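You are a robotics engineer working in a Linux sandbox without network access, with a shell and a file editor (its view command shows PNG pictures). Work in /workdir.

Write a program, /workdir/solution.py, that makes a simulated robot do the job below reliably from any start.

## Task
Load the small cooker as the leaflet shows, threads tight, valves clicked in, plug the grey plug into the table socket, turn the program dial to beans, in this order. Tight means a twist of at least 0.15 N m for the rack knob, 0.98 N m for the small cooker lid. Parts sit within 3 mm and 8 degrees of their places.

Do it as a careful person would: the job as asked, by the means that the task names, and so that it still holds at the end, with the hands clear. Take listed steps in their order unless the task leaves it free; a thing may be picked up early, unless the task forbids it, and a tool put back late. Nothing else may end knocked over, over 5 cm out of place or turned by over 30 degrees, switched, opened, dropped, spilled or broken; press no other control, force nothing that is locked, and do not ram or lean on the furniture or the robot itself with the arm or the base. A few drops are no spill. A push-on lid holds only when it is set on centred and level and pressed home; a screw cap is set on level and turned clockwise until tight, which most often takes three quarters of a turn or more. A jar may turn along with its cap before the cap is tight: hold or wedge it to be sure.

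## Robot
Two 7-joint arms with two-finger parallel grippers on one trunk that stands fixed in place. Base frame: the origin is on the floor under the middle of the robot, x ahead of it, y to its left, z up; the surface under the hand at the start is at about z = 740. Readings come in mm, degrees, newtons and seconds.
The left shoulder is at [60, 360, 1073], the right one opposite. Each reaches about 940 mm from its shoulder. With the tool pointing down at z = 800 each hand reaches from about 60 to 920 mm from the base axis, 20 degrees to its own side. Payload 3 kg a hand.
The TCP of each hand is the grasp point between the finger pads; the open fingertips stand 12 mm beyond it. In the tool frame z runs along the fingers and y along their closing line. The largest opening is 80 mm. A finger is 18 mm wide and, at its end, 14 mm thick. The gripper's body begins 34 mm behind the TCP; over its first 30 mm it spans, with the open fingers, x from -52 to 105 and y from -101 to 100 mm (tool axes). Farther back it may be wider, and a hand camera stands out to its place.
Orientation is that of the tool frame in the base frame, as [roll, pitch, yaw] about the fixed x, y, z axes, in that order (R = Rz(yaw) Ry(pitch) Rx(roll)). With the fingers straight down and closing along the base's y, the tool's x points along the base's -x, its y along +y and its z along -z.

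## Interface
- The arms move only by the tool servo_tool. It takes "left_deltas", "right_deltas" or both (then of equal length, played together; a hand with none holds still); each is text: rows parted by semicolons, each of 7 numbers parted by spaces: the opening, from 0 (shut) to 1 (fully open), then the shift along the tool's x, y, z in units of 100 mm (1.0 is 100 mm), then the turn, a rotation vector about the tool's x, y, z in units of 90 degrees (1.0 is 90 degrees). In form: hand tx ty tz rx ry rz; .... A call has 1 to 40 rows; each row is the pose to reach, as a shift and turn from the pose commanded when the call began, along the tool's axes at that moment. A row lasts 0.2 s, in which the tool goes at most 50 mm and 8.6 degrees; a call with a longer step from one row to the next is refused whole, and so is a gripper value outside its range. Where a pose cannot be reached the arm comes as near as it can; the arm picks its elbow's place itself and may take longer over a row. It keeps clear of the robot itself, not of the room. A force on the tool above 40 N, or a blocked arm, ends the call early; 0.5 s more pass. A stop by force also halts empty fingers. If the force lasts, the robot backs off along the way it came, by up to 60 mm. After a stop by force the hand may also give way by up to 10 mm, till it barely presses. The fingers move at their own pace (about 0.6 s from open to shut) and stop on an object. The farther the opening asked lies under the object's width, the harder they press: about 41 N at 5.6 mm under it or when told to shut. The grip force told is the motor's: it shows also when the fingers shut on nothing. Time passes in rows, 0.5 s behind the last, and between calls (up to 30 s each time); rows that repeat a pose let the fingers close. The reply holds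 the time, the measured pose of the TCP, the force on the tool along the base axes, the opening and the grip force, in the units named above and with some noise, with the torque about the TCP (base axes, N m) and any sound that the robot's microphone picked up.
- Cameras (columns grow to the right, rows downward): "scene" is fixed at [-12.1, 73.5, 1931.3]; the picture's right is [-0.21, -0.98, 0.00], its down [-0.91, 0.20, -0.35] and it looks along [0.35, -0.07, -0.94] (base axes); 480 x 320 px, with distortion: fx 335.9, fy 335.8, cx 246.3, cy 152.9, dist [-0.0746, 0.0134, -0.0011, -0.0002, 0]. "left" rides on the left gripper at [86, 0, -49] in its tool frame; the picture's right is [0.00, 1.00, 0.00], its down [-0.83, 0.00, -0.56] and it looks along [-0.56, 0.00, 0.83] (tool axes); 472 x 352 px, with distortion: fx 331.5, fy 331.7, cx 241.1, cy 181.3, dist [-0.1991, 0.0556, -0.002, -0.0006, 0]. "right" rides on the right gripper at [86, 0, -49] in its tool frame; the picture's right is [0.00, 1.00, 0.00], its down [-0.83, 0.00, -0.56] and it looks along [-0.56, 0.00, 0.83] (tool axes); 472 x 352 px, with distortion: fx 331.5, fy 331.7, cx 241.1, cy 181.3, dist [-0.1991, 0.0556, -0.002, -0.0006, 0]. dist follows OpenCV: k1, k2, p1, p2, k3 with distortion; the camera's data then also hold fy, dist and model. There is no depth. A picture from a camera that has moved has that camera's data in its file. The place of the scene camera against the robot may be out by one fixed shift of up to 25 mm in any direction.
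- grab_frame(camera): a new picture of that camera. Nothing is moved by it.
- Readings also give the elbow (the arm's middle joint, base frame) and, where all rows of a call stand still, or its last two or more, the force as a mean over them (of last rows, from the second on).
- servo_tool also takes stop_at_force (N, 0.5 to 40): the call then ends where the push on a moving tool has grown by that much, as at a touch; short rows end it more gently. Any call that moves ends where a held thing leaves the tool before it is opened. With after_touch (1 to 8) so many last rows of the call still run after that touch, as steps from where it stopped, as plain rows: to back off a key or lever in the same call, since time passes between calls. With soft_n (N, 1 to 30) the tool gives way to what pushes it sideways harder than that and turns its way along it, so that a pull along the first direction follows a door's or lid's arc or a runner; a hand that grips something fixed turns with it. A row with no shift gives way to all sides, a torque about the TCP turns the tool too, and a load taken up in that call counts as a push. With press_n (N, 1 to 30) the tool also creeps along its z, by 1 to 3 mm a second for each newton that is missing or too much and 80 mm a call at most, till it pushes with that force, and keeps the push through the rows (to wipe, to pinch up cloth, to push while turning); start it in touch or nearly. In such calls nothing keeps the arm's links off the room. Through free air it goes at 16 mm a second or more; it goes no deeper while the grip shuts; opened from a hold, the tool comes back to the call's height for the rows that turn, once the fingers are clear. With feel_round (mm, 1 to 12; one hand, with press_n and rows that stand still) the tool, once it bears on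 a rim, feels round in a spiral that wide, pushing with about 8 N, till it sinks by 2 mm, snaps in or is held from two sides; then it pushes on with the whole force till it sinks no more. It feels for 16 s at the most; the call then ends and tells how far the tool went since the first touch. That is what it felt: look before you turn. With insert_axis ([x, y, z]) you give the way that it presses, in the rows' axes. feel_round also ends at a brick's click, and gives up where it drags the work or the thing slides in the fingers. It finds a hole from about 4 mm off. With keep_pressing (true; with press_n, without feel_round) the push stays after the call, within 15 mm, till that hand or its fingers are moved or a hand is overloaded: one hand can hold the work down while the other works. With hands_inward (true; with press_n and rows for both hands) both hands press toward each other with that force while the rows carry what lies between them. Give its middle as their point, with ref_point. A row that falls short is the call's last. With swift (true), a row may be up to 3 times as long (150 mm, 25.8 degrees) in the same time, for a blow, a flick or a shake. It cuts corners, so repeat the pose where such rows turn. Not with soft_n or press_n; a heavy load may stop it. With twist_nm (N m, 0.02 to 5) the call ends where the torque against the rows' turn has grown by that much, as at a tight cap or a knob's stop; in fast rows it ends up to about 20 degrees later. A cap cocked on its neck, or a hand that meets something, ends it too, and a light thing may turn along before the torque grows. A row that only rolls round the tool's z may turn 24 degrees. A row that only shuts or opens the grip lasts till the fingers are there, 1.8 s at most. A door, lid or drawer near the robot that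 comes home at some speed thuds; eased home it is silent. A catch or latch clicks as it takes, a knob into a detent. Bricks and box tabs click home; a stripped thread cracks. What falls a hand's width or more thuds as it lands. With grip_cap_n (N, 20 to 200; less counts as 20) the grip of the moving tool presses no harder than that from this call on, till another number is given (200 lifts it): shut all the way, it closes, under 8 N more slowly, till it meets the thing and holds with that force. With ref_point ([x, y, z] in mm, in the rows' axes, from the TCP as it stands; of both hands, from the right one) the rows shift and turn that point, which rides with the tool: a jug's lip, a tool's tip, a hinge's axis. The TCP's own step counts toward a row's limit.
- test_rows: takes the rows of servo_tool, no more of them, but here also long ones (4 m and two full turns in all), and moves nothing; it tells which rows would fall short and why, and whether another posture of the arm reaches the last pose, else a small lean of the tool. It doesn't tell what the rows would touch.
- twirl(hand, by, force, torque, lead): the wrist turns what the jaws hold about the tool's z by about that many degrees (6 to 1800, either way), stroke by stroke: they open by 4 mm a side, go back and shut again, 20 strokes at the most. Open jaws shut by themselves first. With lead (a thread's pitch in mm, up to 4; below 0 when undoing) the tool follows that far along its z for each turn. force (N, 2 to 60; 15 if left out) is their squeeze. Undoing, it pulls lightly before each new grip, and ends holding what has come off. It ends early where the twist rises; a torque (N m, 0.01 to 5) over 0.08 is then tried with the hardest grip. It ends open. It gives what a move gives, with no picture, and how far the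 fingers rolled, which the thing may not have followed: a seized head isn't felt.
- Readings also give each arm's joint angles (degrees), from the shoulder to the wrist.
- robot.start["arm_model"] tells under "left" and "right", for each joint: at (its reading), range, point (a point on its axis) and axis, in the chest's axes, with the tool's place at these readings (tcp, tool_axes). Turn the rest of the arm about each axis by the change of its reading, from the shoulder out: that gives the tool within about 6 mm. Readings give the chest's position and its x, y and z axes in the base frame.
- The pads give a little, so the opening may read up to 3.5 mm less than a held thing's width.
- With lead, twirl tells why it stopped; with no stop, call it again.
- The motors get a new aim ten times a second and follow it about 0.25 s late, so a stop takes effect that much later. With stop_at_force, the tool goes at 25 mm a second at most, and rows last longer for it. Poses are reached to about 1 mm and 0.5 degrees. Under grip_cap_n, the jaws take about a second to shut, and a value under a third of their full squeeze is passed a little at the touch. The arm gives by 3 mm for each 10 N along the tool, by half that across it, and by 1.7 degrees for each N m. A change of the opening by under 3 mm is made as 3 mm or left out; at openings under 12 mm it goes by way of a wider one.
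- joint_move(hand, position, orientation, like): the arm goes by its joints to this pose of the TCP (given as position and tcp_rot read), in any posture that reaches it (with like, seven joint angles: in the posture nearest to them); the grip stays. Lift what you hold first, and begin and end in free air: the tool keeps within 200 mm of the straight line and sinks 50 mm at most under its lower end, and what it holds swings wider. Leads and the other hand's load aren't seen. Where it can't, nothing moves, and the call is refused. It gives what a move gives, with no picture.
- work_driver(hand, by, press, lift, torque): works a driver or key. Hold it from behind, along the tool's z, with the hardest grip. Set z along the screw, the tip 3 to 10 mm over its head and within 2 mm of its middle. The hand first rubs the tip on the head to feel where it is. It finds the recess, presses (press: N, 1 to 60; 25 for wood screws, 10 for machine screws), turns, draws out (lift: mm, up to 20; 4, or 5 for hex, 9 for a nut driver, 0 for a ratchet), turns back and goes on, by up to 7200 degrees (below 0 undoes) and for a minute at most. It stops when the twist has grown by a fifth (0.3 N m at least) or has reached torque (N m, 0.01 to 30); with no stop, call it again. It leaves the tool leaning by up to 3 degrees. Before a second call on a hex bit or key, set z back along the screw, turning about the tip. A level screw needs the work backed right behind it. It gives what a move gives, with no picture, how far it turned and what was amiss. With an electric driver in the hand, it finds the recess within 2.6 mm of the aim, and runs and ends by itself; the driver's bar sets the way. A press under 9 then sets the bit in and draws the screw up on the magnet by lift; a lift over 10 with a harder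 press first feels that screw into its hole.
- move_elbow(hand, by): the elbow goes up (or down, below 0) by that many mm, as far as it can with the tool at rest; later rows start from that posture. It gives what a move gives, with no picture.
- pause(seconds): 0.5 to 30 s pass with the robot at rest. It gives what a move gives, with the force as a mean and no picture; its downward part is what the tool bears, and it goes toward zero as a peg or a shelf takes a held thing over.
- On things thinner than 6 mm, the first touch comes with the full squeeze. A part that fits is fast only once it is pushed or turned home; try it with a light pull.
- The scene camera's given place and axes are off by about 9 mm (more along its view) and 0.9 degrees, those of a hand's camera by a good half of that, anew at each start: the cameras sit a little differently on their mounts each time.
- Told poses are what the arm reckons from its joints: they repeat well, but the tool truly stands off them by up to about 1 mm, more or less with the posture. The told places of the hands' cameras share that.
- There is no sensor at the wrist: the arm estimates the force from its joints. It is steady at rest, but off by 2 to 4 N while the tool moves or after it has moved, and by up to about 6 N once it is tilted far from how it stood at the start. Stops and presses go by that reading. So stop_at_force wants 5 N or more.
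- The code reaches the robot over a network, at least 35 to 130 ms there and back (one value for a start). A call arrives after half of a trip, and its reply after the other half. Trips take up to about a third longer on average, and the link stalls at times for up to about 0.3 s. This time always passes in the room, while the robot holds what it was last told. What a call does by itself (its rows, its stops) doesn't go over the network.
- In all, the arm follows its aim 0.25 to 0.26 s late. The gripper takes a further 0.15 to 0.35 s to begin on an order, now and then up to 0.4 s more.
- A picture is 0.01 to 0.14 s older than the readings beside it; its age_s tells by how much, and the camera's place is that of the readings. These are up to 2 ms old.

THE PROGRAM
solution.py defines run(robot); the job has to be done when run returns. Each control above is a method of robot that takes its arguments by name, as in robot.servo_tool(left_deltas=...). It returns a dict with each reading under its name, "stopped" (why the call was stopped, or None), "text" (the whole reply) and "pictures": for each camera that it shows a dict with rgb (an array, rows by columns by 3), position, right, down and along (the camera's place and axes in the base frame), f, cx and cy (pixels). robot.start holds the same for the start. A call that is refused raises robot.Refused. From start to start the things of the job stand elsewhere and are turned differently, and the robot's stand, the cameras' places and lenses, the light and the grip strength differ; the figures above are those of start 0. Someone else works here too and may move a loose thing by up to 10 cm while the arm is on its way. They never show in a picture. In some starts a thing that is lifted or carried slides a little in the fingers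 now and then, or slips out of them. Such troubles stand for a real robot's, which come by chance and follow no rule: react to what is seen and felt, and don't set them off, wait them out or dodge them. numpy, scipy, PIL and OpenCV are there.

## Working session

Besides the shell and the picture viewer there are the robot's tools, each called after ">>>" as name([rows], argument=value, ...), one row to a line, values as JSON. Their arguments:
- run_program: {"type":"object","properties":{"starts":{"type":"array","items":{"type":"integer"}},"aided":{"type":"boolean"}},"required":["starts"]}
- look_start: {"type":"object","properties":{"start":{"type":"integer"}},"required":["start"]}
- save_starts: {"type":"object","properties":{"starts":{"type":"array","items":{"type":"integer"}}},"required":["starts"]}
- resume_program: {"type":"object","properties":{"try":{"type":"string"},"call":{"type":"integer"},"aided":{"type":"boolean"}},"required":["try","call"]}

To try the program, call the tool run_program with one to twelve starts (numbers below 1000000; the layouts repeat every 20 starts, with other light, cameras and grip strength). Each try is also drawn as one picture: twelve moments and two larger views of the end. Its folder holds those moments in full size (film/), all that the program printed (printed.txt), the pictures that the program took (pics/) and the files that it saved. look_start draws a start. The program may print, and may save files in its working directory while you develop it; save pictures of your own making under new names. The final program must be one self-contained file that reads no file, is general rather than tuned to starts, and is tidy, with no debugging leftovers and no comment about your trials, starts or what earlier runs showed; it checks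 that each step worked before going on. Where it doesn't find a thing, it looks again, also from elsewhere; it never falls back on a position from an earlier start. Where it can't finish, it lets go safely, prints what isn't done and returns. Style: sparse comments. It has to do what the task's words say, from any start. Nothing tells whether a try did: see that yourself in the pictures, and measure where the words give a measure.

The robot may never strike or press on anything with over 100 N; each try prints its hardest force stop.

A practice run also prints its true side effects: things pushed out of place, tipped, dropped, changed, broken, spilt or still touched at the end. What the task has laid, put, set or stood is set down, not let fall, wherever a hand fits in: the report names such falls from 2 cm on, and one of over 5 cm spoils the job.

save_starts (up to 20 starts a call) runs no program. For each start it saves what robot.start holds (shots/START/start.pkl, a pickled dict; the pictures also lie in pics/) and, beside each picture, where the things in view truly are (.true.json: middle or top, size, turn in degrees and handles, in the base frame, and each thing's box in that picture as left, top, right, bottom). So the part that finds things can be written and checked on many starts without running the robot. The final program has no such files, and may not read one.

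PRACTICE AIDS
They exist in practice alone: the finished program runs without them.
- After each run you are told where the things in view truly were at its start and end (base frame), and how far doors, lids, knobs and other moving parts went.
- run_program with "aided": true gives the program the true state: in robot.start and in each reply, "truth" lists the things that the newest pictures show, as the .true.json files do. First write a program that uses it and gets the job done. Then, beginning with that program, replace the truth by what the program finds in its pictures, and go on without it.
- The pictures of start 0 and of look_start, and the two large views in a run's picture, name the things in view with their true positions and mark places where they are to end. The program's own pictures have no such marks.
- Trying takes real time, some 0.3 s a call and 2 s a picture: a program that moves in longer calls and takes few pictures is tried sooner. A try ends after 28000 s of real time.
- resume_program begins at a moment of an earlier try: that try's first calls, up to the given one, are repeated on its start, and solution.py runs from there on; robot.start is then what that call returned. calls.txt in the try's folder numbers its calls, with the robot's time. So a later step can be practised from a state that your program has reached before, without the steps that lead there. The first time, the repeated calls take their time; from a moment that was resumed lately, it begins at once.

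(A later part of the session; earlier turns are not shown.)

```bash
cd /workdir; cat src/d_plan.py; cat src/a_geometry.py
```

```text
class Grip:
    """A way to hold a part: the tool's pose in the part's frame, the opening before it and the width held."""

    def __init__(self, tool, opening, width, cost=0.0):
        self.tool, self.opening, self.width, self.cost = tool, opening, width, cost


def upright(height, opening, width, pitches=(0,), yaws=(0,)):
    return [Grip(shift(z=height + max(0, abs(pitch) - 35) * .3) @ pointing(yaw, pitch), opening, width, abs(pitch) / 10)
            for yaw in yaws for pitch in pitches]


def lying(length, opening, width):
    """Grips on a part that lies with its x up, leaning so that they also serve once it stands."""
    return [Grip(shift(9.3, 0, length) @ pointing(yaw, pitch), opening, width, cost)
            for yaw, pitch, cost in [(180, 55, 0), (180, 65, 2), (0, -62, 0), (0, -70, 2)]]


def from_above(length, opening, width, yaws, cost=0.0):
    """Grips on a part that lies with its x up and is to stay so."""
    return [Grip(shift(-7, 0, length) @ turn(y=90) @ turn(z=yaw) @ shift(-4 * np.sign(pitch), 0, 14.5 + abs(pitch) / 18)
                 @ pointing(0, pitch), opening, width, cost + abs(pitch) / 15) for yaw in yaws for pitch in (0, 25, 31, -20, -35, -50)]


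def any_way_up(height, radius, opening, width, spin=0):
    """Grips on a part that stands on either end or lies with its x, turned by spin, up; the first two can tip it."""
    ways = [(21 - radius, 23, 0, -57), (21 - radius, 23, 180, 34), (0, height - 5, 0, 0),
            (max(0, 17 - radius), height / 2, 0, -90), (max(0, 17 - radius), height / 2, 180, 90)]
    return [Grip(turn(z=spin) @ end @ shift(x, 0, z) @ pointing(yaw, pitch), opening, width)
            for end in (turn(), shift(z=height) @ turn(x=180)) for x, z, yaw, pitch in ways]


LEANS = (0, 15, -15, 28, -30, -45, -55)
GRIPS = {
    'pot': [Grip(shift(0, 92, 127) @ pointing(yaw), 40, 3.5) for yaw in (0, 180)],
    'rack': upright(105, 50, 11, yaws=range(0, 120, 20)),
    'bean pan': upright(45.5, 55, 25),
    'rice pan': upright(45.5, 55, 25),
    'knob': upright(17, 50, 29),
    'lid': [Grip(LID_HANDLE @ shift(z=3) @ pointing(yaw), 55, 17.5) for yaw in (0, 180)],
    'steam valve': upright(18, 48, 26, LEANS),
    'float valve': lying(22, 32, 12),
    'drip cup': upright(40, 58, 39.5, (0, 20, -20, 30, -30, 40, -40), (90, -90)),
    'spoon': lying(105, 36, 17),
    'plug': [Grip(shift(-16, 0, 18) @ pointing(yaw, pitch), 48, 26, cost)
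             for yaw, pitch, cost in [(180, -35, 0), (0, 25, 3)]],
}
# Grips that only have to move a part across the table.
LOOSE_GRIPS = {
    'rack': upright(103, 50, 11, (0, 25, -25), range(0, 120, 30)),
    'bean pan': upright(45.5, 55, 25, (0, 15, -15, -28)),
    'rice pan': upright(45.5, 55, 25, (0, 15, -15, -28)),
    'knob': upright(17, 50, 29, LEANS),
    'lid': [Grip(LID_HANDLE @ shift(z=3) @ pointing(yaw, pitch), 55, 17.5, abs(pitch) / 10)
            for yaw in (0, 180) for pitch in (0, 20, -20)],
    'steam valve': GRIPS['steam valve'],
    'float valve': from_above(17, 32, 12, (0, 180)) + from_above(12, 42, 22.5, (90, -90), 6)
    + from_above(18, 32, 14, (-15, 15, 165, 195), 4),
    'drip cup': upright(34, 58, 39.5, (0, 25, -25, -45), (90, -90)) + upright(34, 42, 23, (0, 25, -25, -45), (0, 180)),
    'spoon': from_above(92, 36, 17, (0, 180)),
}
TOPPLED_GRIPS = {
    'knob': any_way_up(22, 15.3, 50, 29),
    'steam valve': any_way_up(24, 13.5, 48, 26),
    'drip cup': any_way_up(42, 19.8, 42, 23) + any_way_up(42, 11.7, 58, 39.5, 90),
}
LAID_OUT = {'float valve': headed((0, 90, -90, 180), on_side(6.5, 12)), 'spoon': headed((0, -45, 45), on_side(6.7, 85)),
            'drip cup': headed((0, 90)), 'lid': headed((-54, 36, 126, -144))}
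ROUND = [turn(z=a) for a in range(0, 360, 15)]
SYMMETRY = {'lid': [turn()], 'plug': [turn()], 'drip cup': [turn(), turn(z=180)], 'spoon': [turn(), turn(z=180)],
            'rack': [turn(), turn(z=120), turn(z=240)]}


def spins(name, T):
    """The poses in which the part looks as it does in T; one that lies keeps its x up."""
    return [T] if lies(T) else [T @ S for S in SYMMETRY.get(name, ROUND)]


def aligned(name, T, like):
    """T turned about the part's own axis, as far as the part's symmetry allows, to be nearest to like."""
    if name in SYMMETRY or lies(T):
        return min(spins(name, T), key=lambda other: norm(rotvec_of(inverse(like) @ other)))
    return T @ turn(z=bearing((inverse(T) @ like)[:3, 0]))


def is_large(name):
    return MODELS[name].size > 60


def hover_of(name):
    return 120 if is_large(name) else 70


class Errand:
    """Where a part may go and how it may be held, with the lift and the twist that the hand needs there."""

    def __init__(self, name, goals, grips, lift=50, twist=0):
        self.name, self.goals, self.grips, self.lift, self.twist = name, goals, grips, lift, twist


class Plan:
    """The arm and grip for an errand, with the tool's poses where it takes and leaves the part."""

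    def __init__(self, cost, arm, grip, take, leave):
        self.cost, self.arm, self.grip, self.take, self.leave = cost, arm, grip, take, leave
        self.path = None

    def paths(self, errand):
        height = max(self.take[2, 3] + 70, self.leave[2, 3] + errand.lift)
        lifted, over = (raised(T, height - T[2, 3]) for T in (self.take, self.leave))
        first = stations([backed(self.take, hover_of(errand.name)), self.take, lifted], 70)
        last = stations([over, self.leave, self.leave @ turn(z=errand.twist)])[1:]
        return [first + between(lifted, over, 130, 30, spin) + last for spin in whole_turns(lifted, over)]


def tool_costs(world, arm, name, poses, gap, way):
    """What it costs to bring the tool to each of the poses from way(pose)."""
    cost = np.maximum(0, [-arm.sign * T[1, 3] for T in poses]) / 40
    for points, scale in [(finger_points(gap), 5), (HAND, 5 if is_large(name) else 3)]:
        room = np.minimum(world.room_at(poses, points, [name], floor=15),
                          world.room_at([way(T, 30) for T in poses], points, [name]))
        cost += (np.maximum(0, 14 - room) / scale) ** 2 + 1000 * (room < 1)
    cost += 25 * (room < 5) * (way is backed) + 1000 * (World().room_at(poses, hand_points(gap)) < -1)
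    free = np.flatnonzero(cost < 1000)
    if len(free):
        cost[free] += arm.chain.best_postures(np.array([[way(poses[i], 70), poses[i]] for i in free]), world)[1]
    return cost


def make_plan(world, arms, errand, shunned=()):
    """The cheapest way to run the errand, or None; it keeps away from the grips of plans that went wrong."""
    name, plans = errand.name, []
    for arm, grip in itertools.product(arms, errand.grips):
        takes, leaves = ([T @ grip.tool for T in poses] for poses in (spins(name, world[name]), errand.goals))
        cost = tool_costs(world, arm, name, takes, grip.opening, backed)
        failed = [bad.take for bad in shunned if bad.arm is arm and norm((bad.take - takes[0])[:3, 3]) < 200]
        cost += [sum(8 + 17 * (apart(bad, T) < 45) for bad in failed) for T in takes]
        if cost.min() < 1000:
            cost = cost[:, None] + tool_costs(world, arm, name, leaves, grip.width + 10, raised) + grip.cost
            cost += np.array([[abs(heading_change(A, B)) for B in leaves] for A in takes]) / 90
            for i, j in zip(*np.unravel_index(np.argsort(cost, None)[:4], cost.shape)):
                plans.append(Plan(cost[i, j], arm, grip, takes[i], leaves[j]))
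    plans = sorted((plan for plan in plans if plan.cost < 1000), key=lambda plan: plan.cost)
    rated = []
    for arm in arms:
        options = [(plan, path) for plan in [own for own in plans if own.arm is arm][:10] for path in plan.paths(errand)]
        if options:
            strains = arm.chain.best_postures(padded([path for _, path in options]), world)[1]
            rated += [(plan.cost + strain + len(path) / 8, plan, path) for (plan, path), strain in zip(options, strains)]
    cost, plan, path = min(rated, key=lambda option: option[0], default=(1000, None, None))
    if cost < 1000:
        plan.cost, plan.path = cost, path
        return plan


def free_spots(world, outline, name, rest=None):
    """Poses for the part on open stretches of the table that are easy to reach, the best first."""
    cooker, size = place_of(world['cooker']), MODELS[name].size
    places = table_grid(30).reshape(-1, 3)
    off_cord = (places[:, 0] < cooker[0] - size) | (places[:, 1] > cooker[1] + 200)
    places = places[(inland(outline, places) > size + 30) & off_cord]
    room = world.room(places[:, None] + np.outer((10, 60, 120, 180), UP), [name], floor=1000, far=250) - size
    reach = np.hypot(places[:, 0] - 60, np.abs(places[:, 1]) - 360)
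    merit = np.minimum(room, 110) - norm(places - place_of(world[name])) / 12 - np.abs(reach - 480) / 4 \
        - np.maximum(0, np.abs(places[:, 1]) - 400) / 3
    spots = distinct([(m, shift(*place)) for m, place, r in zip(merit, places, room) if r > 25], 6, 80)
    rests = headed(range(0, 360, 45), rest) if rest is not None else LAID_OUT.get(name, [np.eye(4)])
    return [spot @ T for _, spot in spots for T in rests]


def way_out(world, arm):
    """Rows that lift the load, first sliding it aside if something hangs over it."""
    start, points = arm.pose, arm.points()
    ways = [[start, raised(start, 60)], [start, backed(start, 60)]]
    for distance, heading in itertools.product((10, 20, 35), range(0, 360, 30)):
        aside = shift(*carry(turn(z=heading), vec(distance, 0, 2))) @ start
        ways.append([aside, raised(aside, 60)])
    begun = min(2, world.room_at([start], points, floor=1000)[0] - 2.5)

    def worth(way):
        slide, rise = (world.room_at(between(A, B, 8, 8), points, floor=1000).min() for A, B in zip([start] + way, way))
        return min(rise, 9) - norm(place_of(way[0]) - place_of(start)) / 8 - 100 * (slide < begun)

    first, second = ways[0] if worth(ways[0]) >= 9 else max(ways, key=worth)
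    return between(start, first, 8, 8) + [first] + between(first, second, 15, 8) + [second]
"""Loads the small cooker as its leaflet shows, plugs it in and sets its dial to beans.

Lengths are in mm and angles in degrees. A pose is a 4 x 4 matrix in the base frame. A part's own frame has
its origin in the middle of its foot and z pointing up when the part stands as it does in the cooker.
"""
import itertools

import cv2
import numpy as np
from scipy.spatial import ConvexHull
from scipy.spatial.transform import Rotation

TABLE = 740.0
CRUISE = TABLE + 160  # no loose thing on the table reaches this high


class Failed(Exception):
    """A step did not work."""


def vec(*values):
    return np.array(values, float)


UP, DOWN = vec(0, 0, 1), vec(0, 0, -1)


def norm(v):
    return np.linalg.norm(v, axis=-1)


def unit(v):
    return v / (norm(v)[..., None] + 1e-12)


def wrap(angle):
    return (angle + 180) % 360 - 180


def bearing(v):
    return np.degrees(np.arctan2(v[..., 1], v[..., 0]))


def shift(x=0.0, y=0.0, z=0.0):
    T = np.eye(4)
    T[:3, 3] = x, y, z
    return T


def turn(x=0.0, y=0.0, z=0.0):
    T = np.eye(4)
    T[:3, :3] = Rotation.from_rotvec([x, y, z], degrees=True).as_matrix()
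    return T


def inverse(T):
    return np.linalg.inv(T)


def place_of(T):
    return T[:3, 3].copy()


def rotvec_of(T):
    return Rotation.from_matrix(T[:3, :3]).as_rotvec(degrees=True)


def lean_of(T):
    return np.degrees(np.arccos(np.clip(T[2, 2], -1, 1)))


def lies(T):
    return 45 < lean_of(T) < 135


def carry(T, points):
    return points @ T[:3, :3].T + T[:3, 3]


def put_at(T, place):
    return shift(*(place - place_of(T))) @ T


def apart(A, B):
    """The distance between two poses, with 2 mm for each degree."""
    return norm(place_of(A) - place_of(B)) + 2 * norm(rotvec_of(inverse(A) @ B))


def about(frame, move, T):
    return frame @ move @ inverse(frame) @ T


def pointing(yaw=0.0, pitch=0.0):
    """Fingers down and the camera on the -x side, the fingers then swung towards +x by pitch, all turned by yaw."""
    return turn(z=yaw) @ turn(y=180 - pitch)


def heading_change(A, B):
    q = Rotation.from_matrix(B[:3, :3] @ A[:3, :3].T).as_quat()
    return wrap(2 * np.degrees(np.arctan2(q[2], q[3])))


def between(A, B, step, angle, spin=0):
    """Poses after A up to B in even steps; spin adds whole turns about the upright."""
    yaw = heading_change(A, B)
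    swing = rotvec_of(turn(z=-yaw) @ B @ inverse(A))
    yaw += 360 * spin
    way = place_of(B) - place_of(A)
    count = int(max(1, np.ceil(norm(way) / step), np.ceil(np.hypot(yaw, norm(swing)) / angle)))
    return [put_at(turn(z=yaw * f) @ turn(*swing * f) @ A, place_of(A) + way * f)
            for f in np.arange(1, count + 1) / count]


def crossing(start, way, half):
    """The fractions of way, between 0 and 1, at which a stretch enters and leaves the span from -half to half."""
    way = np.where(np.abs(way) < 1e-9, 1e-9, way)
    a, b = (-half - start) / way, (half - start) / way
    return np.maximum(np.minimum(a, b), 0), np.minimum(np.maximum(a, b), 1)


class Box:
    def __init__(self, x, y, z, frame=np.eye(4)):
        low, high = np.array([x, y, z], float).T
        self.frame, self.half = frame @ shift(*(low + high) / 2), (high - low) / 2
        self.radius = norm(self.half)

    def distance(self, local):
        d = np.abs(local) - self.half
        return norm(np.maximum(d, 0)) + np.minimum(d.max(-1), 0)

    def skin(self, pitch):
        axes = [np.linspace(-h, h, int(np.ceil(2 * h / pitch)) + 1) for h in self.half]
        grid = np.stack(np.meshgrid(*axes), -1).reshape(-1, 3)
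        return carry(self.frame, grid[self.distance(grid) > -1e-6])

    def hides(self, start, way):
        """Whether the stretches from start along way, in the solid's own frame, pass through it."""
        first, last = crossing(start, way, np.maximum(self.half - 2.5, .1))
        return first.max(-1) < last.min(-1)


class Tube:
    def __init__(self, outer, z, inner=None, frame=np.eye(4)):
        self.frame, self.outer, self.inner = frame @ shift(z=sum(z) / 2), outer, inner
        self.half = (z[1] - z[0]) / 2
        self.radius = np.hypot(outer, self.half)

    def distance(self, local):
        r = np.hypot(local[..., 0], local[..., 1])
        across = r - self.outer if self.inner is None else np.maximum(r - self.outer, self.inner - r)
        along = np.abs(local[..., 2]) - self.half
        return np.hypot(np.maximum(across, 0), np.maximum(along, 0)) + np.minimum(np.maximum(across, along), 0)

    def skin(self, pitch):
        a = np.linspace(0, 2 * np.pi, max(8, int(2 * np.pi * self.outer / pitch)), endpoint=False)
        heights = np.linspace(-self.half, self.half, int(np.ceil(2 * self.half / pitch)) + 1)
        return carry(self.frame, np.vstack([np.c_[self.outer * np.cos(a), self.outer * np.sin(a), 0 * a + z]
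                                            for z in heights]))

    def hides(self, start, way):
        first, last = crossing(start[:, 2], way[:, 2], self.half - 1.5)
        start, way = start[:, :2], way[:, :2]
        closest = np.clip(-(start * way).sum(1) / ((way * way).sum(1) + 1e-9), first, last)
        least, *ends = (norm(start + way * t[:, None]) for t in (closest, first, last))
        return (first < last) & (least < self.outer - 2.5) & (np.maximum(*ends) > (self.inner or -3) + 2.5)


def both(half):
    return -half, half


# Places on the cooker (panel towards -x), on the lid (handle along x) and on the socket (face towards -x).
RIM = 185.0
CUP_HOLDER = turn(z=-62) @ shift(133.9, -.2, 134) @ turn(z=90)
SPOON_HOLDER = turn(z=118) @ shift(134.2, .3, 129.6)
DIAL = shift(-118.5, 0, 87)
FLOAT_SEAT = shift(-40.8, 55.5, 56.5)
STEAM_PIN = shift(35.3, 57, 59.8)
LID_HANDLE = shift(0, -11.8, 81.5)
LEAFLET = shift(-99, 0, 160) @ turn(y=36)

SHAPES = {
    'robot': [Tube(80, (0, 420), None, shift(60, y, TABLE)) for y in both(360)],
    'cooker': [Tube(115, (0, RIM), 93), Tube(100, (0, 60)), Box((-121, -100), both(54), (40, 162)),
               Box((110, 139), both(29), (166, 183), turn(z=65)), Box((110, 139), both(29), (166, 183), turn(z=-115)),
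               Box((-25, 6), both(29), (-45, 0), SPOON_HOLDER), Box(both(24), (-16, 25), (-28, 0), CUP_HOLDER)],
    'dial': [Tube(19, (0, 23), None, turn(y=-90))],
    'leaflet': [Box((-97, 100), both(230), (145, 159)), Box((-88, 100), both(223), (0, 145)),
                Box((100, 200), both(900), (0, 900)),
                Box((0, 90), both(213), (0, 332), LEAFLET)],
    'socket': [Box((0, 10), both(43), (4, 89)), Box((10, 54), both(46), (0, 93))],
    'block': [Box(both(18), both(18), (0, 16))],
    'pot': [Tube(93, (0, 140), 90), Tube(100, (137, 140), 90)],
    'rack': [Tube(71, (0, 17)), Tube(6, (0, 100)), Tube(3, (100, 112))],
    'bean pan': [Tube(82, (0, 42), 79), Tube(82, (0, 26)), Tube(13, (0, 42))],
    'rice pan': [Tube(82, (0, 42), 79), Tube(82, (0, 26)), Tube(13, (0, 42))],
    'knob': [Tube(15, (0, 22))],
    'lid': [Tube(115, (0, 28)), Tube(103, (0, 40)), Tube(88, (0, 47)), Box(both(72), both(11), (-40, 11), LID_HANDLE),
            Tube(11, (-12, 0), None, FLOAT_SEAT), Tube(4, (-15, 0), None, STEAM_PIN)],
    'steam valve': [Tube(13.5, (0, 24))],
    'float valve': [Tube(3.5, (0, 10)), Tube(7, (10, 24))],
    'drip cup': [Box(both(20), both(12), (0, 42))],
    'spoon': [Box(both(2), both(25), (0, 66)), Box(both(7), both(9), (66, 170))],
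    'plug': [Box((-27, 0), both(13.5), (0, 24)), Box((0, 21), both(7), (2, 19)), Box((-42, -27), both(6), (6, 18))],
}

HAND = np.vstack([solid.skin(pitch) for solid, pitch in [
    (Box(both(18), both(93), (-40, -34)), 12), (Box(both(22), both(101), (-70, -43)), 14),
    (Box(both(31), both(101), (-100, -80)), 20), (Box(both(30), both(90), (-145, -107)), 22),
    (Box((72, 104), both(14), (-84, -49)), 14), (Box((30, 88), both(15), (-100, -72)), 20),
    (Box((-52, -27), both(15), (-82, -47)), 13), (Tube(46, (-280, -107)), 25)]])
FINGER = np.vstack([Box(both(9), (0, 14), (-8, 12)).skin(7), Box(both(10), (3, 20), (-18, -12)).skin(9),
                    Box(both(11), (5, 26), (-34, -22)).skin(11)])


def finger_points(gap):
    finger = FINGER + vec(0, gap / 2, 0)
    return np.vstack([finger, finger * vec(1, -1, 1)])


def hand_points(gap):
    return np.vstack([HAND, finger_points(gap)])


def part_points(name):
    return np.vstack([solid.skin(max(6, solid.radius / 6)) for solid in SHAPES[name]])


def hidden(solids, points, eye):
    result, sight = np.zeros(len(points), bool), eye - points
    rays = unit(sight)
    for T, solid in solids:
        frame = T @ solid.frame
        towards = eye - frame[:3, 3]
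        if len(points) and towards @ towards - (rays @ towards).max() ** 2 < solid.radius ** 2:
            result |= solid.hides((points - frame[:3, 3]) @ frame[:3, :3], sight @ frame[:3, :3])
    return result


class World(dict):
    """The poses of the things found so far, by name."""

    def room(self, points, skip=(), floor=0.0, far=60.0):
        """The least distance, up to far, from each set of points to the things and to the table less floor."""
        least = np.minimum(points[..., 2].min(-1) - TABLE + floor, far)
        low, high = points.min(-2), points.max(-2)
        for name, T in self.items():
            for solid in SHAPES[name] if name not in skip else ():
                frame = T @ solid.frame
                middle = frame[:3, 3]
                near = norm(np.clip(middle, low, high) - middle) - solid.radius < least
                if near.any():
                    local = (points[near] - middle) @ frame[:3, :3]
                    least[near] = np.minimum(least[near], solid.distance(local).min(-1))
        return least

    def without(self, *names):
        return World({name: T for name, T in self.items() if name not in names})

    def hides(self, points, eye):
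        """Which of the points cannot be seen from eye for the things in the way."""
        return hidden([(T, solid) for name, T in self.items() for solid in SHAPES[name]], points, eye)

    def room_at(self, poses, points, skip=(), floor=0.0):
        poses = np.array(poses)
        chunks = np.array_split(poses, len(poses) // 200 + 1)
        return np.concatenate([self.room(points @ c[:, :3, :3].transpose(0, 2, 1) + c[:, None, :3, 3], skip, floor)
                               for c in chunks])
```

```bash
cd /workdir; cat dev/hooks.py; cat dev/lg.sh; dev/lg.sh 022_start80 220 | head -60
```

```text
# ---------------- dev hooks (logging only: the truth is written to the log and never used)
import pickle, time, traceback
np.set_printoptions(precision=1, suppress=True, linewidth=200)
NAMES = {'small cooker': 'cooker', 'small inner pot': 'pot', 'pan rack': 'rack', 'rack knob': 'knob', 'small cooker lid': 'lid', 'rice spoon': 'spoon', 'grey plug': 'plug', 'table socket': 'socket', 'pin block': 'block', 'program dial': 'dial'}
TRUTH = {}; LOG = []; NCALL = [0]; DEV = {'step': 'start', 'fresh': set()}
def note_truth(reply):
    for t in reply.get('truth') or []: TRUTH[NAMES.get(t['name'], t['name'])] = t
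def true_pose(name):
    t = TRUTH[name]; c = vec(*t['centre']); yaw = t.get('yaw', 0); foot = shift(c[0], c[1], t.get('foot_top_z', [0])[0])
    lying = turn(y=-90)
    if name == 'cooker': return shift(2, 2) @ foot @ turn(z=yaw + 90)
    if name == 'dial': return shift(c[0] + 7, c[1], 827) @ turn(x=t.get('now', 0) - 120)
    if name in ('leaflet', 'block'): return shift(c[0], c[1], TABLE)
    if name == 'socket': return shift(c[0] - 11.5, c[1], TABLE)
    if name == 'plug': return foot @ turn(z=yaw + 90) @ shift(7.5)
    if name == 'spoon' and t['tilt'] > 60: return shift(*c) @ turn(z=yaw + 90) @ lying @ shift(z=-85)
    if name == 'float valve' and t['tilt'] > 60: return shift(*c) @ turn(z=yaw + 180) @ lying @ shift(z=-12)
    return foot @ turn(z=yaw)
def say(*a):
    print(*a, file=DEV['log'], flush=True)
def versus(name, T):
    if name not in DEV['fresh'] or T is None or name == 'leaflet': return 'at %s yaw %.0f' % (place_of(T), bearing(T[:3, 0])) if T is not None else ''
    t = TRUTH[name]; R = true_pose(name); m = vec(0, 0, {'float valve': 12, 'spoon': 85}.get(name, 0))
    axis = 2 if lean_of(T) > 45 else 0
    return 'at %s err %s yaw %.1f/%.0f tilt %.1f/%s' % (place_of(T), carry(T, m) - carry(R, m), bearing(T[:3, axis]), bearing(R[:3, axis]), lean_of(T), t.get('tilt'))
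_call = Link.call
def call(self, control, **a):
    NCALL[0] += 1; side = a.get('hand') or a.get('camera') or ('left' if 'left_deltas' in a else 'right')
    try: r = _call(self, control, **a)
    except Failed as e: say('#%d' % NCALL[0], side[0], e); raise
    if control == 'grab_frame':
        note_truth(r); DEV['fresh'] = {NAMES.get(t['name'], t['name']) for t in r.get('truth') or []}; DEV['shot'] = r
    elif control == 'test_rows':
        if 'short' in r['text']: say('#%d test' % NCALL[0], side[0], r['text'][r['text'].find('('):][:150])
    else:
        extra = [l for l in r['text'].split('\n') if l and not l.startswith(('left', 'right', 'chest', 'time_s'))]
        say('#%d t%.0f %s %s %s p%s r%s F%s M%s gap %s q%s %s' % (NCALL[0], r['time_s'], control[:6], side[0], {k: v for k, v in a.items() if not k.endswith('deltas') and k not in ('hand', 'position', 'orientation', 'like', 'insert_axis')} or '', r[side + '_position'], r[side + '_tcp_rot'], r[side + '_contact_force'], r[side + '_moment'], r[side + '_finger_gap'], np.round(r[side + '_joint angles']).astype(int).tolist(), ' | '.join(extra)))
    return r
Link.call = call
def hook(cls, name):
    def deco(f):
        old = getattr(cls, name); setattr(cls, name, lambda self, *a, **k: f(old, self, *a, **k))
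    return deco
@hook(Sight, 'look')
def _(old, s, arm):
    p = old(s, arm); r = DEV['shot']; p.file = name = '%03d_%s' % (NCALL[0], DEV['step'][:5].strip())
    pickle.dump(dict(pic=r['pictures'][arm.side], pose=arm.pose, gap=arm.gap, truth=r.get('truth'), side=arm.side, world=dict(s.world), error=s.cameras[arm].error.copy(), load=arm.load, in_hand=arm.in_hand), open(name + '.pkl', 'wb'))
    say('   look', name, arm.side[0]); return p
@hook(Sight, 'survey')
def _(old, s):
    t = time.time(); c = time.process_time(); old(s); DEV['fresh'] = set(TRUTH)
    say('SURVEY real %.0f cpu %.0f' % (time.time() - t, time.process_time() - c), [c.error for c in s.cameras.values()], 'missing', [k for k in HABITS if k not in s.world])
    for k in HABITS:
        if k in s.world: say('   ', k, versus(k, s.world[k]))
    pickle.dump((dict(s.world), s.outline), open('survey.pkl', 'wb'))
@hook(Sight, 'refit')
def _(old, s, pictures, name, T, *a):
    r = old(s, pictures, name, T, *a); F = s.world[name] if r else T
    say('   REFIT', name, r, 'rate %.2f share %.2f moved %s' % (agreement(pictures, name, F, s.world), max([p.features(name, F, s.world)[2] for p in pictures] + [0]), place_of(F) - place_of(T)), versus(name, F)); return r
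_locate = locate
def locate(pictures, name, *a, **k):
    r = _locate(pictures, name, *a, **k); say('   LOCATE', name, '%.2f' % r[0], versus(name, r[1]) if DEV['step'] != 'survey' else ''); return r
@hook(Sight, 'search')
def _(old, s, name, near=None):
    say('SEARCH', name, near); old(s, name, near)
@hook(Sight, 'dial_angle')
def _(old, s, p):
    a = old(s, p); say('   DIAL %.1f rate %.2f' % (a, agreement([p], 'dial', s.world['dial'], s.world)), TRUTH.get('dial', {}).get('now')); return a
@hook(Handler, 'take')
def _(old, s, name, p):
    say('PLAN', name, p.arm.side, '%.1f' % p.cost, place_of(p.take), place_of(p.leave), round(180 - lean_of(p.take))); r = old(s, name, p)
    if not r: say('TAKE FAILED')
    return r
_init = Failed.__init__
def _finit(s, *a):
    _init(s, *a)
    if 'log' in DEV: say('FAILURE', *a); print('retry', DEV['step'], *a)
Failed.__init__ = _finit
@hook(Sight, 'gauge')
def _(old, s, arm, name):
    r = old(s, arm, name); names = sorted({'pot', name}); c = place_of(s.world['cooker']); t = place_of(true_pose('cooker')) if TRUTH else c
    say('   GAUGE', r, *['%s %s true %s' % (n, (place_of(s.world[n]) - c)[:2], (place_of(true_pose(n)) - t)[:2] if n in TRUTH else '') for n in names]); return r
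@hook(Job, 'attempt')
def _(old, s, name, step):
    DEV['step'] = name; say('STEP', name, 'real %.0f cpu %.0f' % (time.time() - DEV['t0'], time.process_time())); old(s, name, step)
def run(robot):
    DEV['log'] = open('log.txt', 'w'); DEV['t0'] = time.time()
    try: Job(robot).run()
    except Exception: say(traceback.format_exc()); raise
    say('END real %.0f cpu %.0f' % (time.time() - DEV['t0'], time.process_time()))
_uneven = unevenness
def unevenness(picture, name, T):
    u = _uneven(picture, name, T); say('   UNEVEN %.2f' % u); return u
@hook(Sight, 'study')
def _(old, s, name):
    r = old(s, name); t = TRUTH.get(name, {})
    say('STUDY', name, r, *(['mid', middle_of(name, s.world[name]), 'lean %.0f axis %.0f' % (lean_of(s.world[name]), bearing(s.world[name][:3, 2]))] if r else []), 'true', t.get('centre'), t.get('yaw'), t.get('tilt')); return r
#!/bin/bash
sed -e 's/; the commanded pose.*//' -e 's/servo_ //' -e 's/the force on the tool changed by as much as was asked/FORCE/' -e "s/'insert_axis': \[[^]]*\]//" -e 's/, /,/g' -e 's/(\(left\|right\) hand)//' /workdir/runs/$1/log.txt | cut -c1-${2:-300}
STEP survey real 0 cpu 1
#2 t4 r  p[399.7,-600.2,1149.7] r[-179.9,0.0,145.0] F[-0.2,-0.4,-0.5] M[0.03,0.06,0.01] gap 79.9 q[-7,-28,-24,133,-12,74,10] 
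#4 t6 l  p[479.0,96.9,1185.0] r[179.8,-29.1,140.0] F[-1.5,0.1,-1.1] M[0.12,0.01,0.25] gap 79.9 q[18,8,18,89,-5,112,-5] 
   look 005_surve l
#7 t10 l  p[481.5,144.6,1195.2] r[-179.6,-4.0,-169.8] F[-0.4,-0.1,-1.0] M[0.03,0.08,0.36] gap 79.9 q[11,-14,13,115,6,82,33] 
   look 008_surve l
#10 t12 l  p[484.8,445.2,1200.7] r[179.9,-1.2,170.0] F[0.7,0.0,-0.4] M[0.07,0.11,0.16] gap 79.9 q[2,-23,-10,123,-5,81,-17] 
   look 011_surve l
#13 t15 l  p[484.1,460.0,1180.9] r[180.0,-34.0,-179.9] F[-1.6,0.5,-2.3] M[-0.06,0.09,0.33] gap 79.9 q[0,0,-10,100,-6,113,-11] 
   look 014_surve l
#16 t18 l  p[399.6,600.1,1150.3] r[180.0,0.0,-145.3] F[0.8,-0.3,0.5] M[0.05,0.01,0.33] gap 79.9 q[-13,-27,-18,133,-9,73,7] 
#18 t20 r  p[484.2,-460.1,1181.6] r[179.7,-33.9,-179.9] F[1.8,-0.4,-0.1] M[0.2,0.15,0.03] gap 79.9 q[6,0,-16,100,-6,113,-11] 
   look 019_surve r
#21 t23 r  p[483.3,-445.5,1199.9] r[-179.8,-1.1,-170.1] F[-0.5,0.1,-0.6] M[0.0,-0.07,-0.1] gap 79.9 q[7,-24,-15,123,-6,81,-16] 
   look 022_surve r
#24 t26 r  p[480.8,-143.5,1195.8] r[-180.0,-4.1,170.1] F[-0.8,-2.1,-0.6] M[0.2,0.0,0.05] gap 79.9 q[15,-14,10,115,5,82,34] 
   look 025_surve r
#27 t29 r  p[479.6,-97.6,1185.8] r[180.0,-28.5,-140.1] F[0.1,-0.8,0.1] M[0.2,-0.03,0.06] gap 79.9 q[21,8,14,89,-4,111,-6] 
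   look 028_surve r
   LOCATE cooker 0.56 
#30 t35 r  p[284.1,76.3,1116.6] r[-179.9,-1.1,155.2] F[0.3,0.2,-0.6] M[-0.08,-0.05,0.07] gap 79.9 q[30,-13,30,125,8,68,81] 
#31 t36 r  p[286.5,77.8,1116.2] r[-179.9,-1.1,155.2] F[0.1,-2.3,-0.4] M[0.12,-0.07,0.03] gap 79.9 q[30,-13,30,124,8,68,81] 
   look 032_surve r
#34 t40 r  p[423.4,-81.7,1144.2] r[179.9,-4.0,-105.1] F[0.4,-0.8,0.8] M[0.12,-0.01,0.2] gap 79.9 q[32,-16,6,125,-1,75,-37] 
   look 035_surve r
#37 t45 r  p[448.2,24.0,1171.6] r[179.9,-34.2,0.0] F[-0.5,-0.8,-0.6] M[-0.29,-0.12,0.03] gap 79.9 q[41,-14,9,127,-32,48,-112] 
   look 038_surve r
#40 t52 r  p[398.5,-599.7,1150.8] r[-179.7,0.0,144.8] F[0.1,-0.4,0.1] M[0.14,-0.02,0.07] gap 79.9 q[-14,-28,-18,133,-9,74,8] 
#41 t53 r  p[400.4,-600.2,1149.7] r[179.9,-0.2,144.8] F[-1.2,0.3,-0.9] M[-0.01,-0.16,0.12] gap 79.9 q[-14,-27,-18,133,-8,73,7] 
#43 t58 l  p[287.0,-30.2,1115.1] r[179.8,-0.7,-154.8] F[-0.7,-0.6,-0.7] M[0.17,-0.05,0.11] gap 79.9 q[2,-30,50,130,24,72,65] 
#44 t59 l  p[286.5,-29.6,1116.3] r[-179.8,-1.1,-154.8] F[0.0,-0.5,-0.9] M[0.11,0.06,0.21] gap 79.9 q[2,-30,49,131,25,72,65] 
   look 045_surve l
#47 t63 l  p[424.1,127.0,1144.0] r[-179.9,-4.0,104.8] F[-0.3,-0.2,0.3] M[0.04,-0.09,0.06] gap 79.9 q[14,-22,17,129,4,75,-46] 
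   look 048_surve l
#50 t67 l  p[447.7,22.1,1171.6] r[179.9,-34.0,-0.2] F[0.8,0.6,3.2] M[0.1,0.35,0.17] gap 79.9 q[27,-22,18,134,-24,44,-121] 
#51 t68 l  p[447.1,24.2,1171.6] r[-179.8,-34.1,0.0] F[0.6,0.8,1.7] M[0.04,0.24,0.06] gap 79.9 q[27,-22,18,134,-25,44,-120] 
   look 052_surve l
   LOCATE leaflet 0.61 
   LOCATE pot 0.88 
   LOCATE lid 0.72 
   LOCATE bean pan 0.82 
   LOCATE rice pan 0.78 
   LOCATE rack 0.76 
   LOCATE socket 0.70 
   LOCATE spoon 0.90 
   LOCATE block 0.81 
   LOCATE plug 0.57 
   LOCATE knob 0.80 
   LOCATE drip cup 0.68 
   LOCATE steam valve 0.58 
   LOCATE float valve 0.52 
SURVEY real 264 cpu 60 [array([ 0.7,-3.5, 3.5,-0.4,-0.3, 0. ]),array([ 5.2,-0.7, 3.9,-0.1, 0.3,-0.1])] missing []
    cooker at [490.   25.5 740. ] err [ 0.  -0.5  0. ] yaw 0.1/0 tilt 0.0/0
    leaflet at [782.   25.3 740. ] yaw 0
    pot at [576.3 295.4 740. ] err [-0.7 -0.6  0. ] yaw -1.0/-80 tilt 0.0/0
    lid at [ 345.1 -289.7  740. ] err [ 0.1 -0.7  0. ] yaw -54.9/-54 tilt 0.0/0
    bean pan at [578.2 513.7 740. ] err [ 0.2 -3.3  0. ] yaw 0.1/-3 tilt 0.0/0
    rice pan at [305.4 499.8 740. ] err [ 1.4 -3.2  0. ] yaw 10.4/-37 tilt 0.0/0
    rack at [324.2 283.  740. ] err [ 0.2 -1.   0. ] yaw 27.4/-93 tilt 0.0/0
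    socket at [ 680.9 -393.8  740. ] err [0.4 0.2 0. ] yaw -0.2/0 tilt 0.0/90
```

```bash
cd /workdir; dev/lg.sh 022_start80 260 | awk '/STEP pot/{p=1} /STEP rack/{p=0} p' | head -50; ls runs/022_start80 | head -40
```

```text
STEP pot real 264 cpu 60
PLAN pot left 8.4 [665.5 317.8 867. ] [578.8  49.5 939. ] 0
#54 t103 l  p[666.0,317.7,986.6] r[179.9,0.1,104.0] F[0.9,0.5,0.1] M[0.09,0.12,0.17] gap 40.1 q[3,15,1,112,0,53,-72] 
   look 055_pot l
   REFIT pot True rate 0.83 share 0.55 moved [-0.3  0.   0. ] at [576.  295.5 740. ] err [-1.  -0.5  0. ] yaw -0.1/-80 tilt 0.0/0
#56 t105 l  p[665.1,317.8,898.4] r[-179.9,0.0,104.0] F[0.2,-0.2,0.5] M[0.05,-0.06,0.27] gap 40.1 q[3,23,1,115,-1,43,-72] 
#57 t108 l {'stop_at_force': 9} p[665.4,317.5,867.5] r[-180.0,0.0,104.0] F[0.0,-0.5,1.2] M[0.23,0.14,0.27] gap 40.1 q[3,26,1,115,-1,39,-71] 
#58 t109 l {'grip_cap_n': 200} p[665.3,317.3,867.4] r[-180.0,0.0,104.3] F[0.3,-2.0,1.0] M[0.04,0.09,0.38] gap 3.6 q[3,26,1,115,-1,39,-71] 
#59 t111 l  p[666.5,318.0,929.6] r[-179.9,0.1,104.1] F[1.7,0.0,2.1] M[-0.05,0.13,0.12] gap 9.6 q[2,20,2,114,-1,46,-72] 
#61 t115 l  p[577.9,45.0,1095.1] r[-179.6,0.1,104.9] F[2.7,-3.3,10.9] M[0.04,0.55,0.13] gap 4.1 q[18,10,15,103,-2,68,-42] 
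#62 t116 l  p[579.5,48.0,1092.0] r[179.9,0.2,105.3] F[3.9,-5.4,12.8] M[0.13,0.38,0.2] gap 4.3 q[17,9,14,104,-2,67,-42] 
#63 t117 l  p[578.4,51.2,1062.0] r[179.9,-0.2,105.3] F[2.3,-2.7,5.7] M[0.1,0.21,0.43] gap 5.0 q[17,10,14,107,-3,63,-42] 
#64 t118 l  p[578.2,50.8,1061.8] r[-179.8,-0.3,105.3] F[0.4,-1.6,2.9] M[-0.01,0.37,0.41] gap 4.8 q[17,10,14,107,-3,64,-42] 
#65 t119 l {'stop_at_force': 10} p[579.0,50.9,1060.4] r[-179.3,-0.4,105.2] F[1.0,-1.0,1.4] M[-0.02,0.51,0.11] gap 4.6 q[17,11,14,106,-3,64,-42] stopped in row 3 : FORCE
#66 t128 l {'press_n': 10,'feel_round': 6} p[583.1,52.5,1059.9] r[-179.8,-0.6,103.7] F[1.2,0.5,0.9] M[-0.01,0.16,0.03] gap 0.0 q[17,11,14,106,-3,64,-44] the left tool went since the first touch: [4.1,1.8,-0.5] | stopped in row 5 : the held thing left the tool
FAILURE the pot slipped in the hand
#67 t130 l  p[583.1,52.3,1060.3] r[-179.8,-0.6,103.6] F[1.4,0.5,1.3] M[0.06,0.18,-0.04] gap 0.0 q[17,11,14,106,-3,64,-44] 
#68 t131 l  p[583.2,52.5,1059.7] r[-179.9,-0.3,103.9] F[1.7,-0.3,-0.2] M[0.09,0.21,0.04] gap 60.0 q[17,11,14,106,-3,63,-43] 
#69 t132 l  p[582.5,52.1,1119.6] r[180.0,-0.3,104.1] F[0.3,-0.5,0.6] M[0.2,0.01,0.22] gap 60.0 q[17,9,15,100,-3,72,-44] 
#71 t137 l  p[402.5,600.4,1153.0] r[179.7,-0.2,-145.3] F[-0.6,-0.6,0.8] M[0.18,-0.24,0.26] gap 60.0 q[-20,-26,-13,132,-6,74,5] 
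#72 t138 l  p[400.2,600.1,1150.1] r[-179.9,0.1,-144.8] F[0.6,-0.8,0.2] M[0.02,0.11,0.2] gap 60.0 q[-20,-26,-13,133,-6,73,5] 
#74 t143 r  p[524.5,-101.3,1132.9] r[-179.8,-3.9,-87.0] F[-1.0,-0.8,-1.4] M[0.05,-0.05,-0.06] gap 79.9 q[26,-4,4,114,-3,72,-62] 
   look 075_pot r
#77 t148 r  p[400.8,-600.4,1150.3] r[-179.7,-0.2,145.0] F[0.2,-1.4,0.6] M[0.03,0.06,0.16] gap 79.9 q[-14,-27,-18,133,-9,73,8] 
#79 t151 l  p[402.8,124.5,1128.2] r[-179.9,-4.0,143.0] F[0.4,-0.2,0.2] M[0.13,0.12,0.25] gap 79.9 q[14,-24,18,133,7,74,-9] 
#80 t152 l  p[404.3,125.6,1130.1] r[179.8,-4.1,143.5] F[0.1,0.6,-0.5] M[-0.07,0.09,0.18] gap 79.9 q[14,-24,18,132,7,74,-8] 
   look 081_pot l
   REFIT cooker True rate 0.66 share 1.00 moved [-0.2 -0.2  0. ] at [489.8  25.3 740. ] err [-0.2 -0.7  0. ] yaw 0.0/0 tilt 0.0/0
SEARCH pot [ 493.3   31.5 1012.5]
#83 t155 l  p[484.4,36.3,1074.3] r[179.7,-23.8,150.0] F[-1.3,-0.5,-1.4] M[0.07,-0.05,0.02] gap 79.9 q[15,13,24,99,-2,92,10] 
   look 084_pot l
#86 t158 l  p[492.9,174.5,1039.4] r[-179.6,1.1,90.1] F[-1.0,0.0,0.9] M[-0.07,0.07,0.22] gap 79.9 q[10,-11,13,136,4,55,-70] 
   look 087_pot l
   LOCATE pot 0.06 at [218.8 -38.  740. ] err [-311.2 -408.    46. ] yaw 15.9/-103 tilt 0.0/87
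#89 t162 l  p[478.3,98.0,1185.5] r[179.6,-28.7,140.2] F[-2.2,0.0,-0.2] M[0.07,-0.25,0.06] gap 79.9 q[12,8,24,90,-6,112,-4] 
#90 t162 l  p[479.5,96.1,1185.8] r[-179.6,-29.0,139.8] F[-2.2,0.7,-0.3] M[0.04,-0.15,0.12] gap 79.9 q[12,9,24,89,-5,112,-4] 
   look 091_pot l
#93 t165 l  p[481.1,144.1,1194.8] r[-179.9,-4.0,-170.0] F[1.4,-0.6,-0.2] M[0.13,0.14,0.2] gap 79.9 q[5,-15,18,115,7,82,32] 
   look 094_pot l
#96 t168 l  p[483.7,445.6,1200.7] r[179.7,-1.0,170.1] F[-0.5,-0.6,1.1] M[0.19,0.04,0.24] gap 79.9 q[-6,-23,-5,123,-2,81,-19] 
   look 097_pot l
#99 t171 l  p[484.8,459.6,1181.3] r[180.0,-34.3,180.0] F[-1.3,0.7,-1.0] M[0.03,-0.04,0.19] gap 79.9 q[-7,0,-3,100,-6,114,-11] 
   look 100_pot l
   LOCATE pot 0.00 
#102 t174 l  p[399.8,600.0,1150.3] r[-179.6,0.3,-145.3] F[0.6,0.5,0.3] M[0.04,0.13,0.2] gap 79.9 q[-20,-27,-14,133,-6,72,5] 
#104 t178 r  p[479.4,-97.1,1185.8] r[-179.9,-28.8,-140.1] F[0.4,-0.4,-1.5] M[0.11,0.14,0.1] gap 79.9 q[19,8,16,89,-5,112,-5] 
   look 105_pot r
#107 t181 r  p[480.8,-144.6,1195.5] r[-180.0,-3.9,170.1] F[-0.4,-0.8,-0.6] M[0.06,-0.03,0.01] gap 79.9 q[13,-14,12,115,5,82,33] 
   look 108_pot r
#110 t184 r  p[483.7,-445.9,1199.6] r[179.9,-1.1,-170.3] F[-0.4,-1.4,0.3] M[0.2,-0.01,-0.02] gap 79.9 q[3,-23,-12,123,-5,81,-17] 
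005_surve.pkl
008_surve.pkl
011_surve.pkl
014_surve.pkl
019_surve.pkl
022_surve.pkl
025_surve.pkl
028_surve.pkl
032_surve.pkl
035_surve.pkl
038_surve.pkl
045_surve.pkl
048_surve.pkl
052_surve.pkl
055_pot.pkl
075_pot.pkl
081_pot.pkl
084_pot.pkl
087_pot.pkl
091_pot.pkl
094_pot.pkl
097_pot.pkl
100_pot.pkl
105_pot.pkl
108_pot.pkl
111_pot.pkl
114_pot.pkl
121_pot.pkl
124_pot.pkl
127_pot.pkl
130_pot.pkl
135_pot.pkl
138_pot.pkl
143_pot.pkl
146_pot.pkl
152_pot.pkl
155_pot.pkl
158_pot.pkl
164_pot.pkl
167_pot.pkl
```

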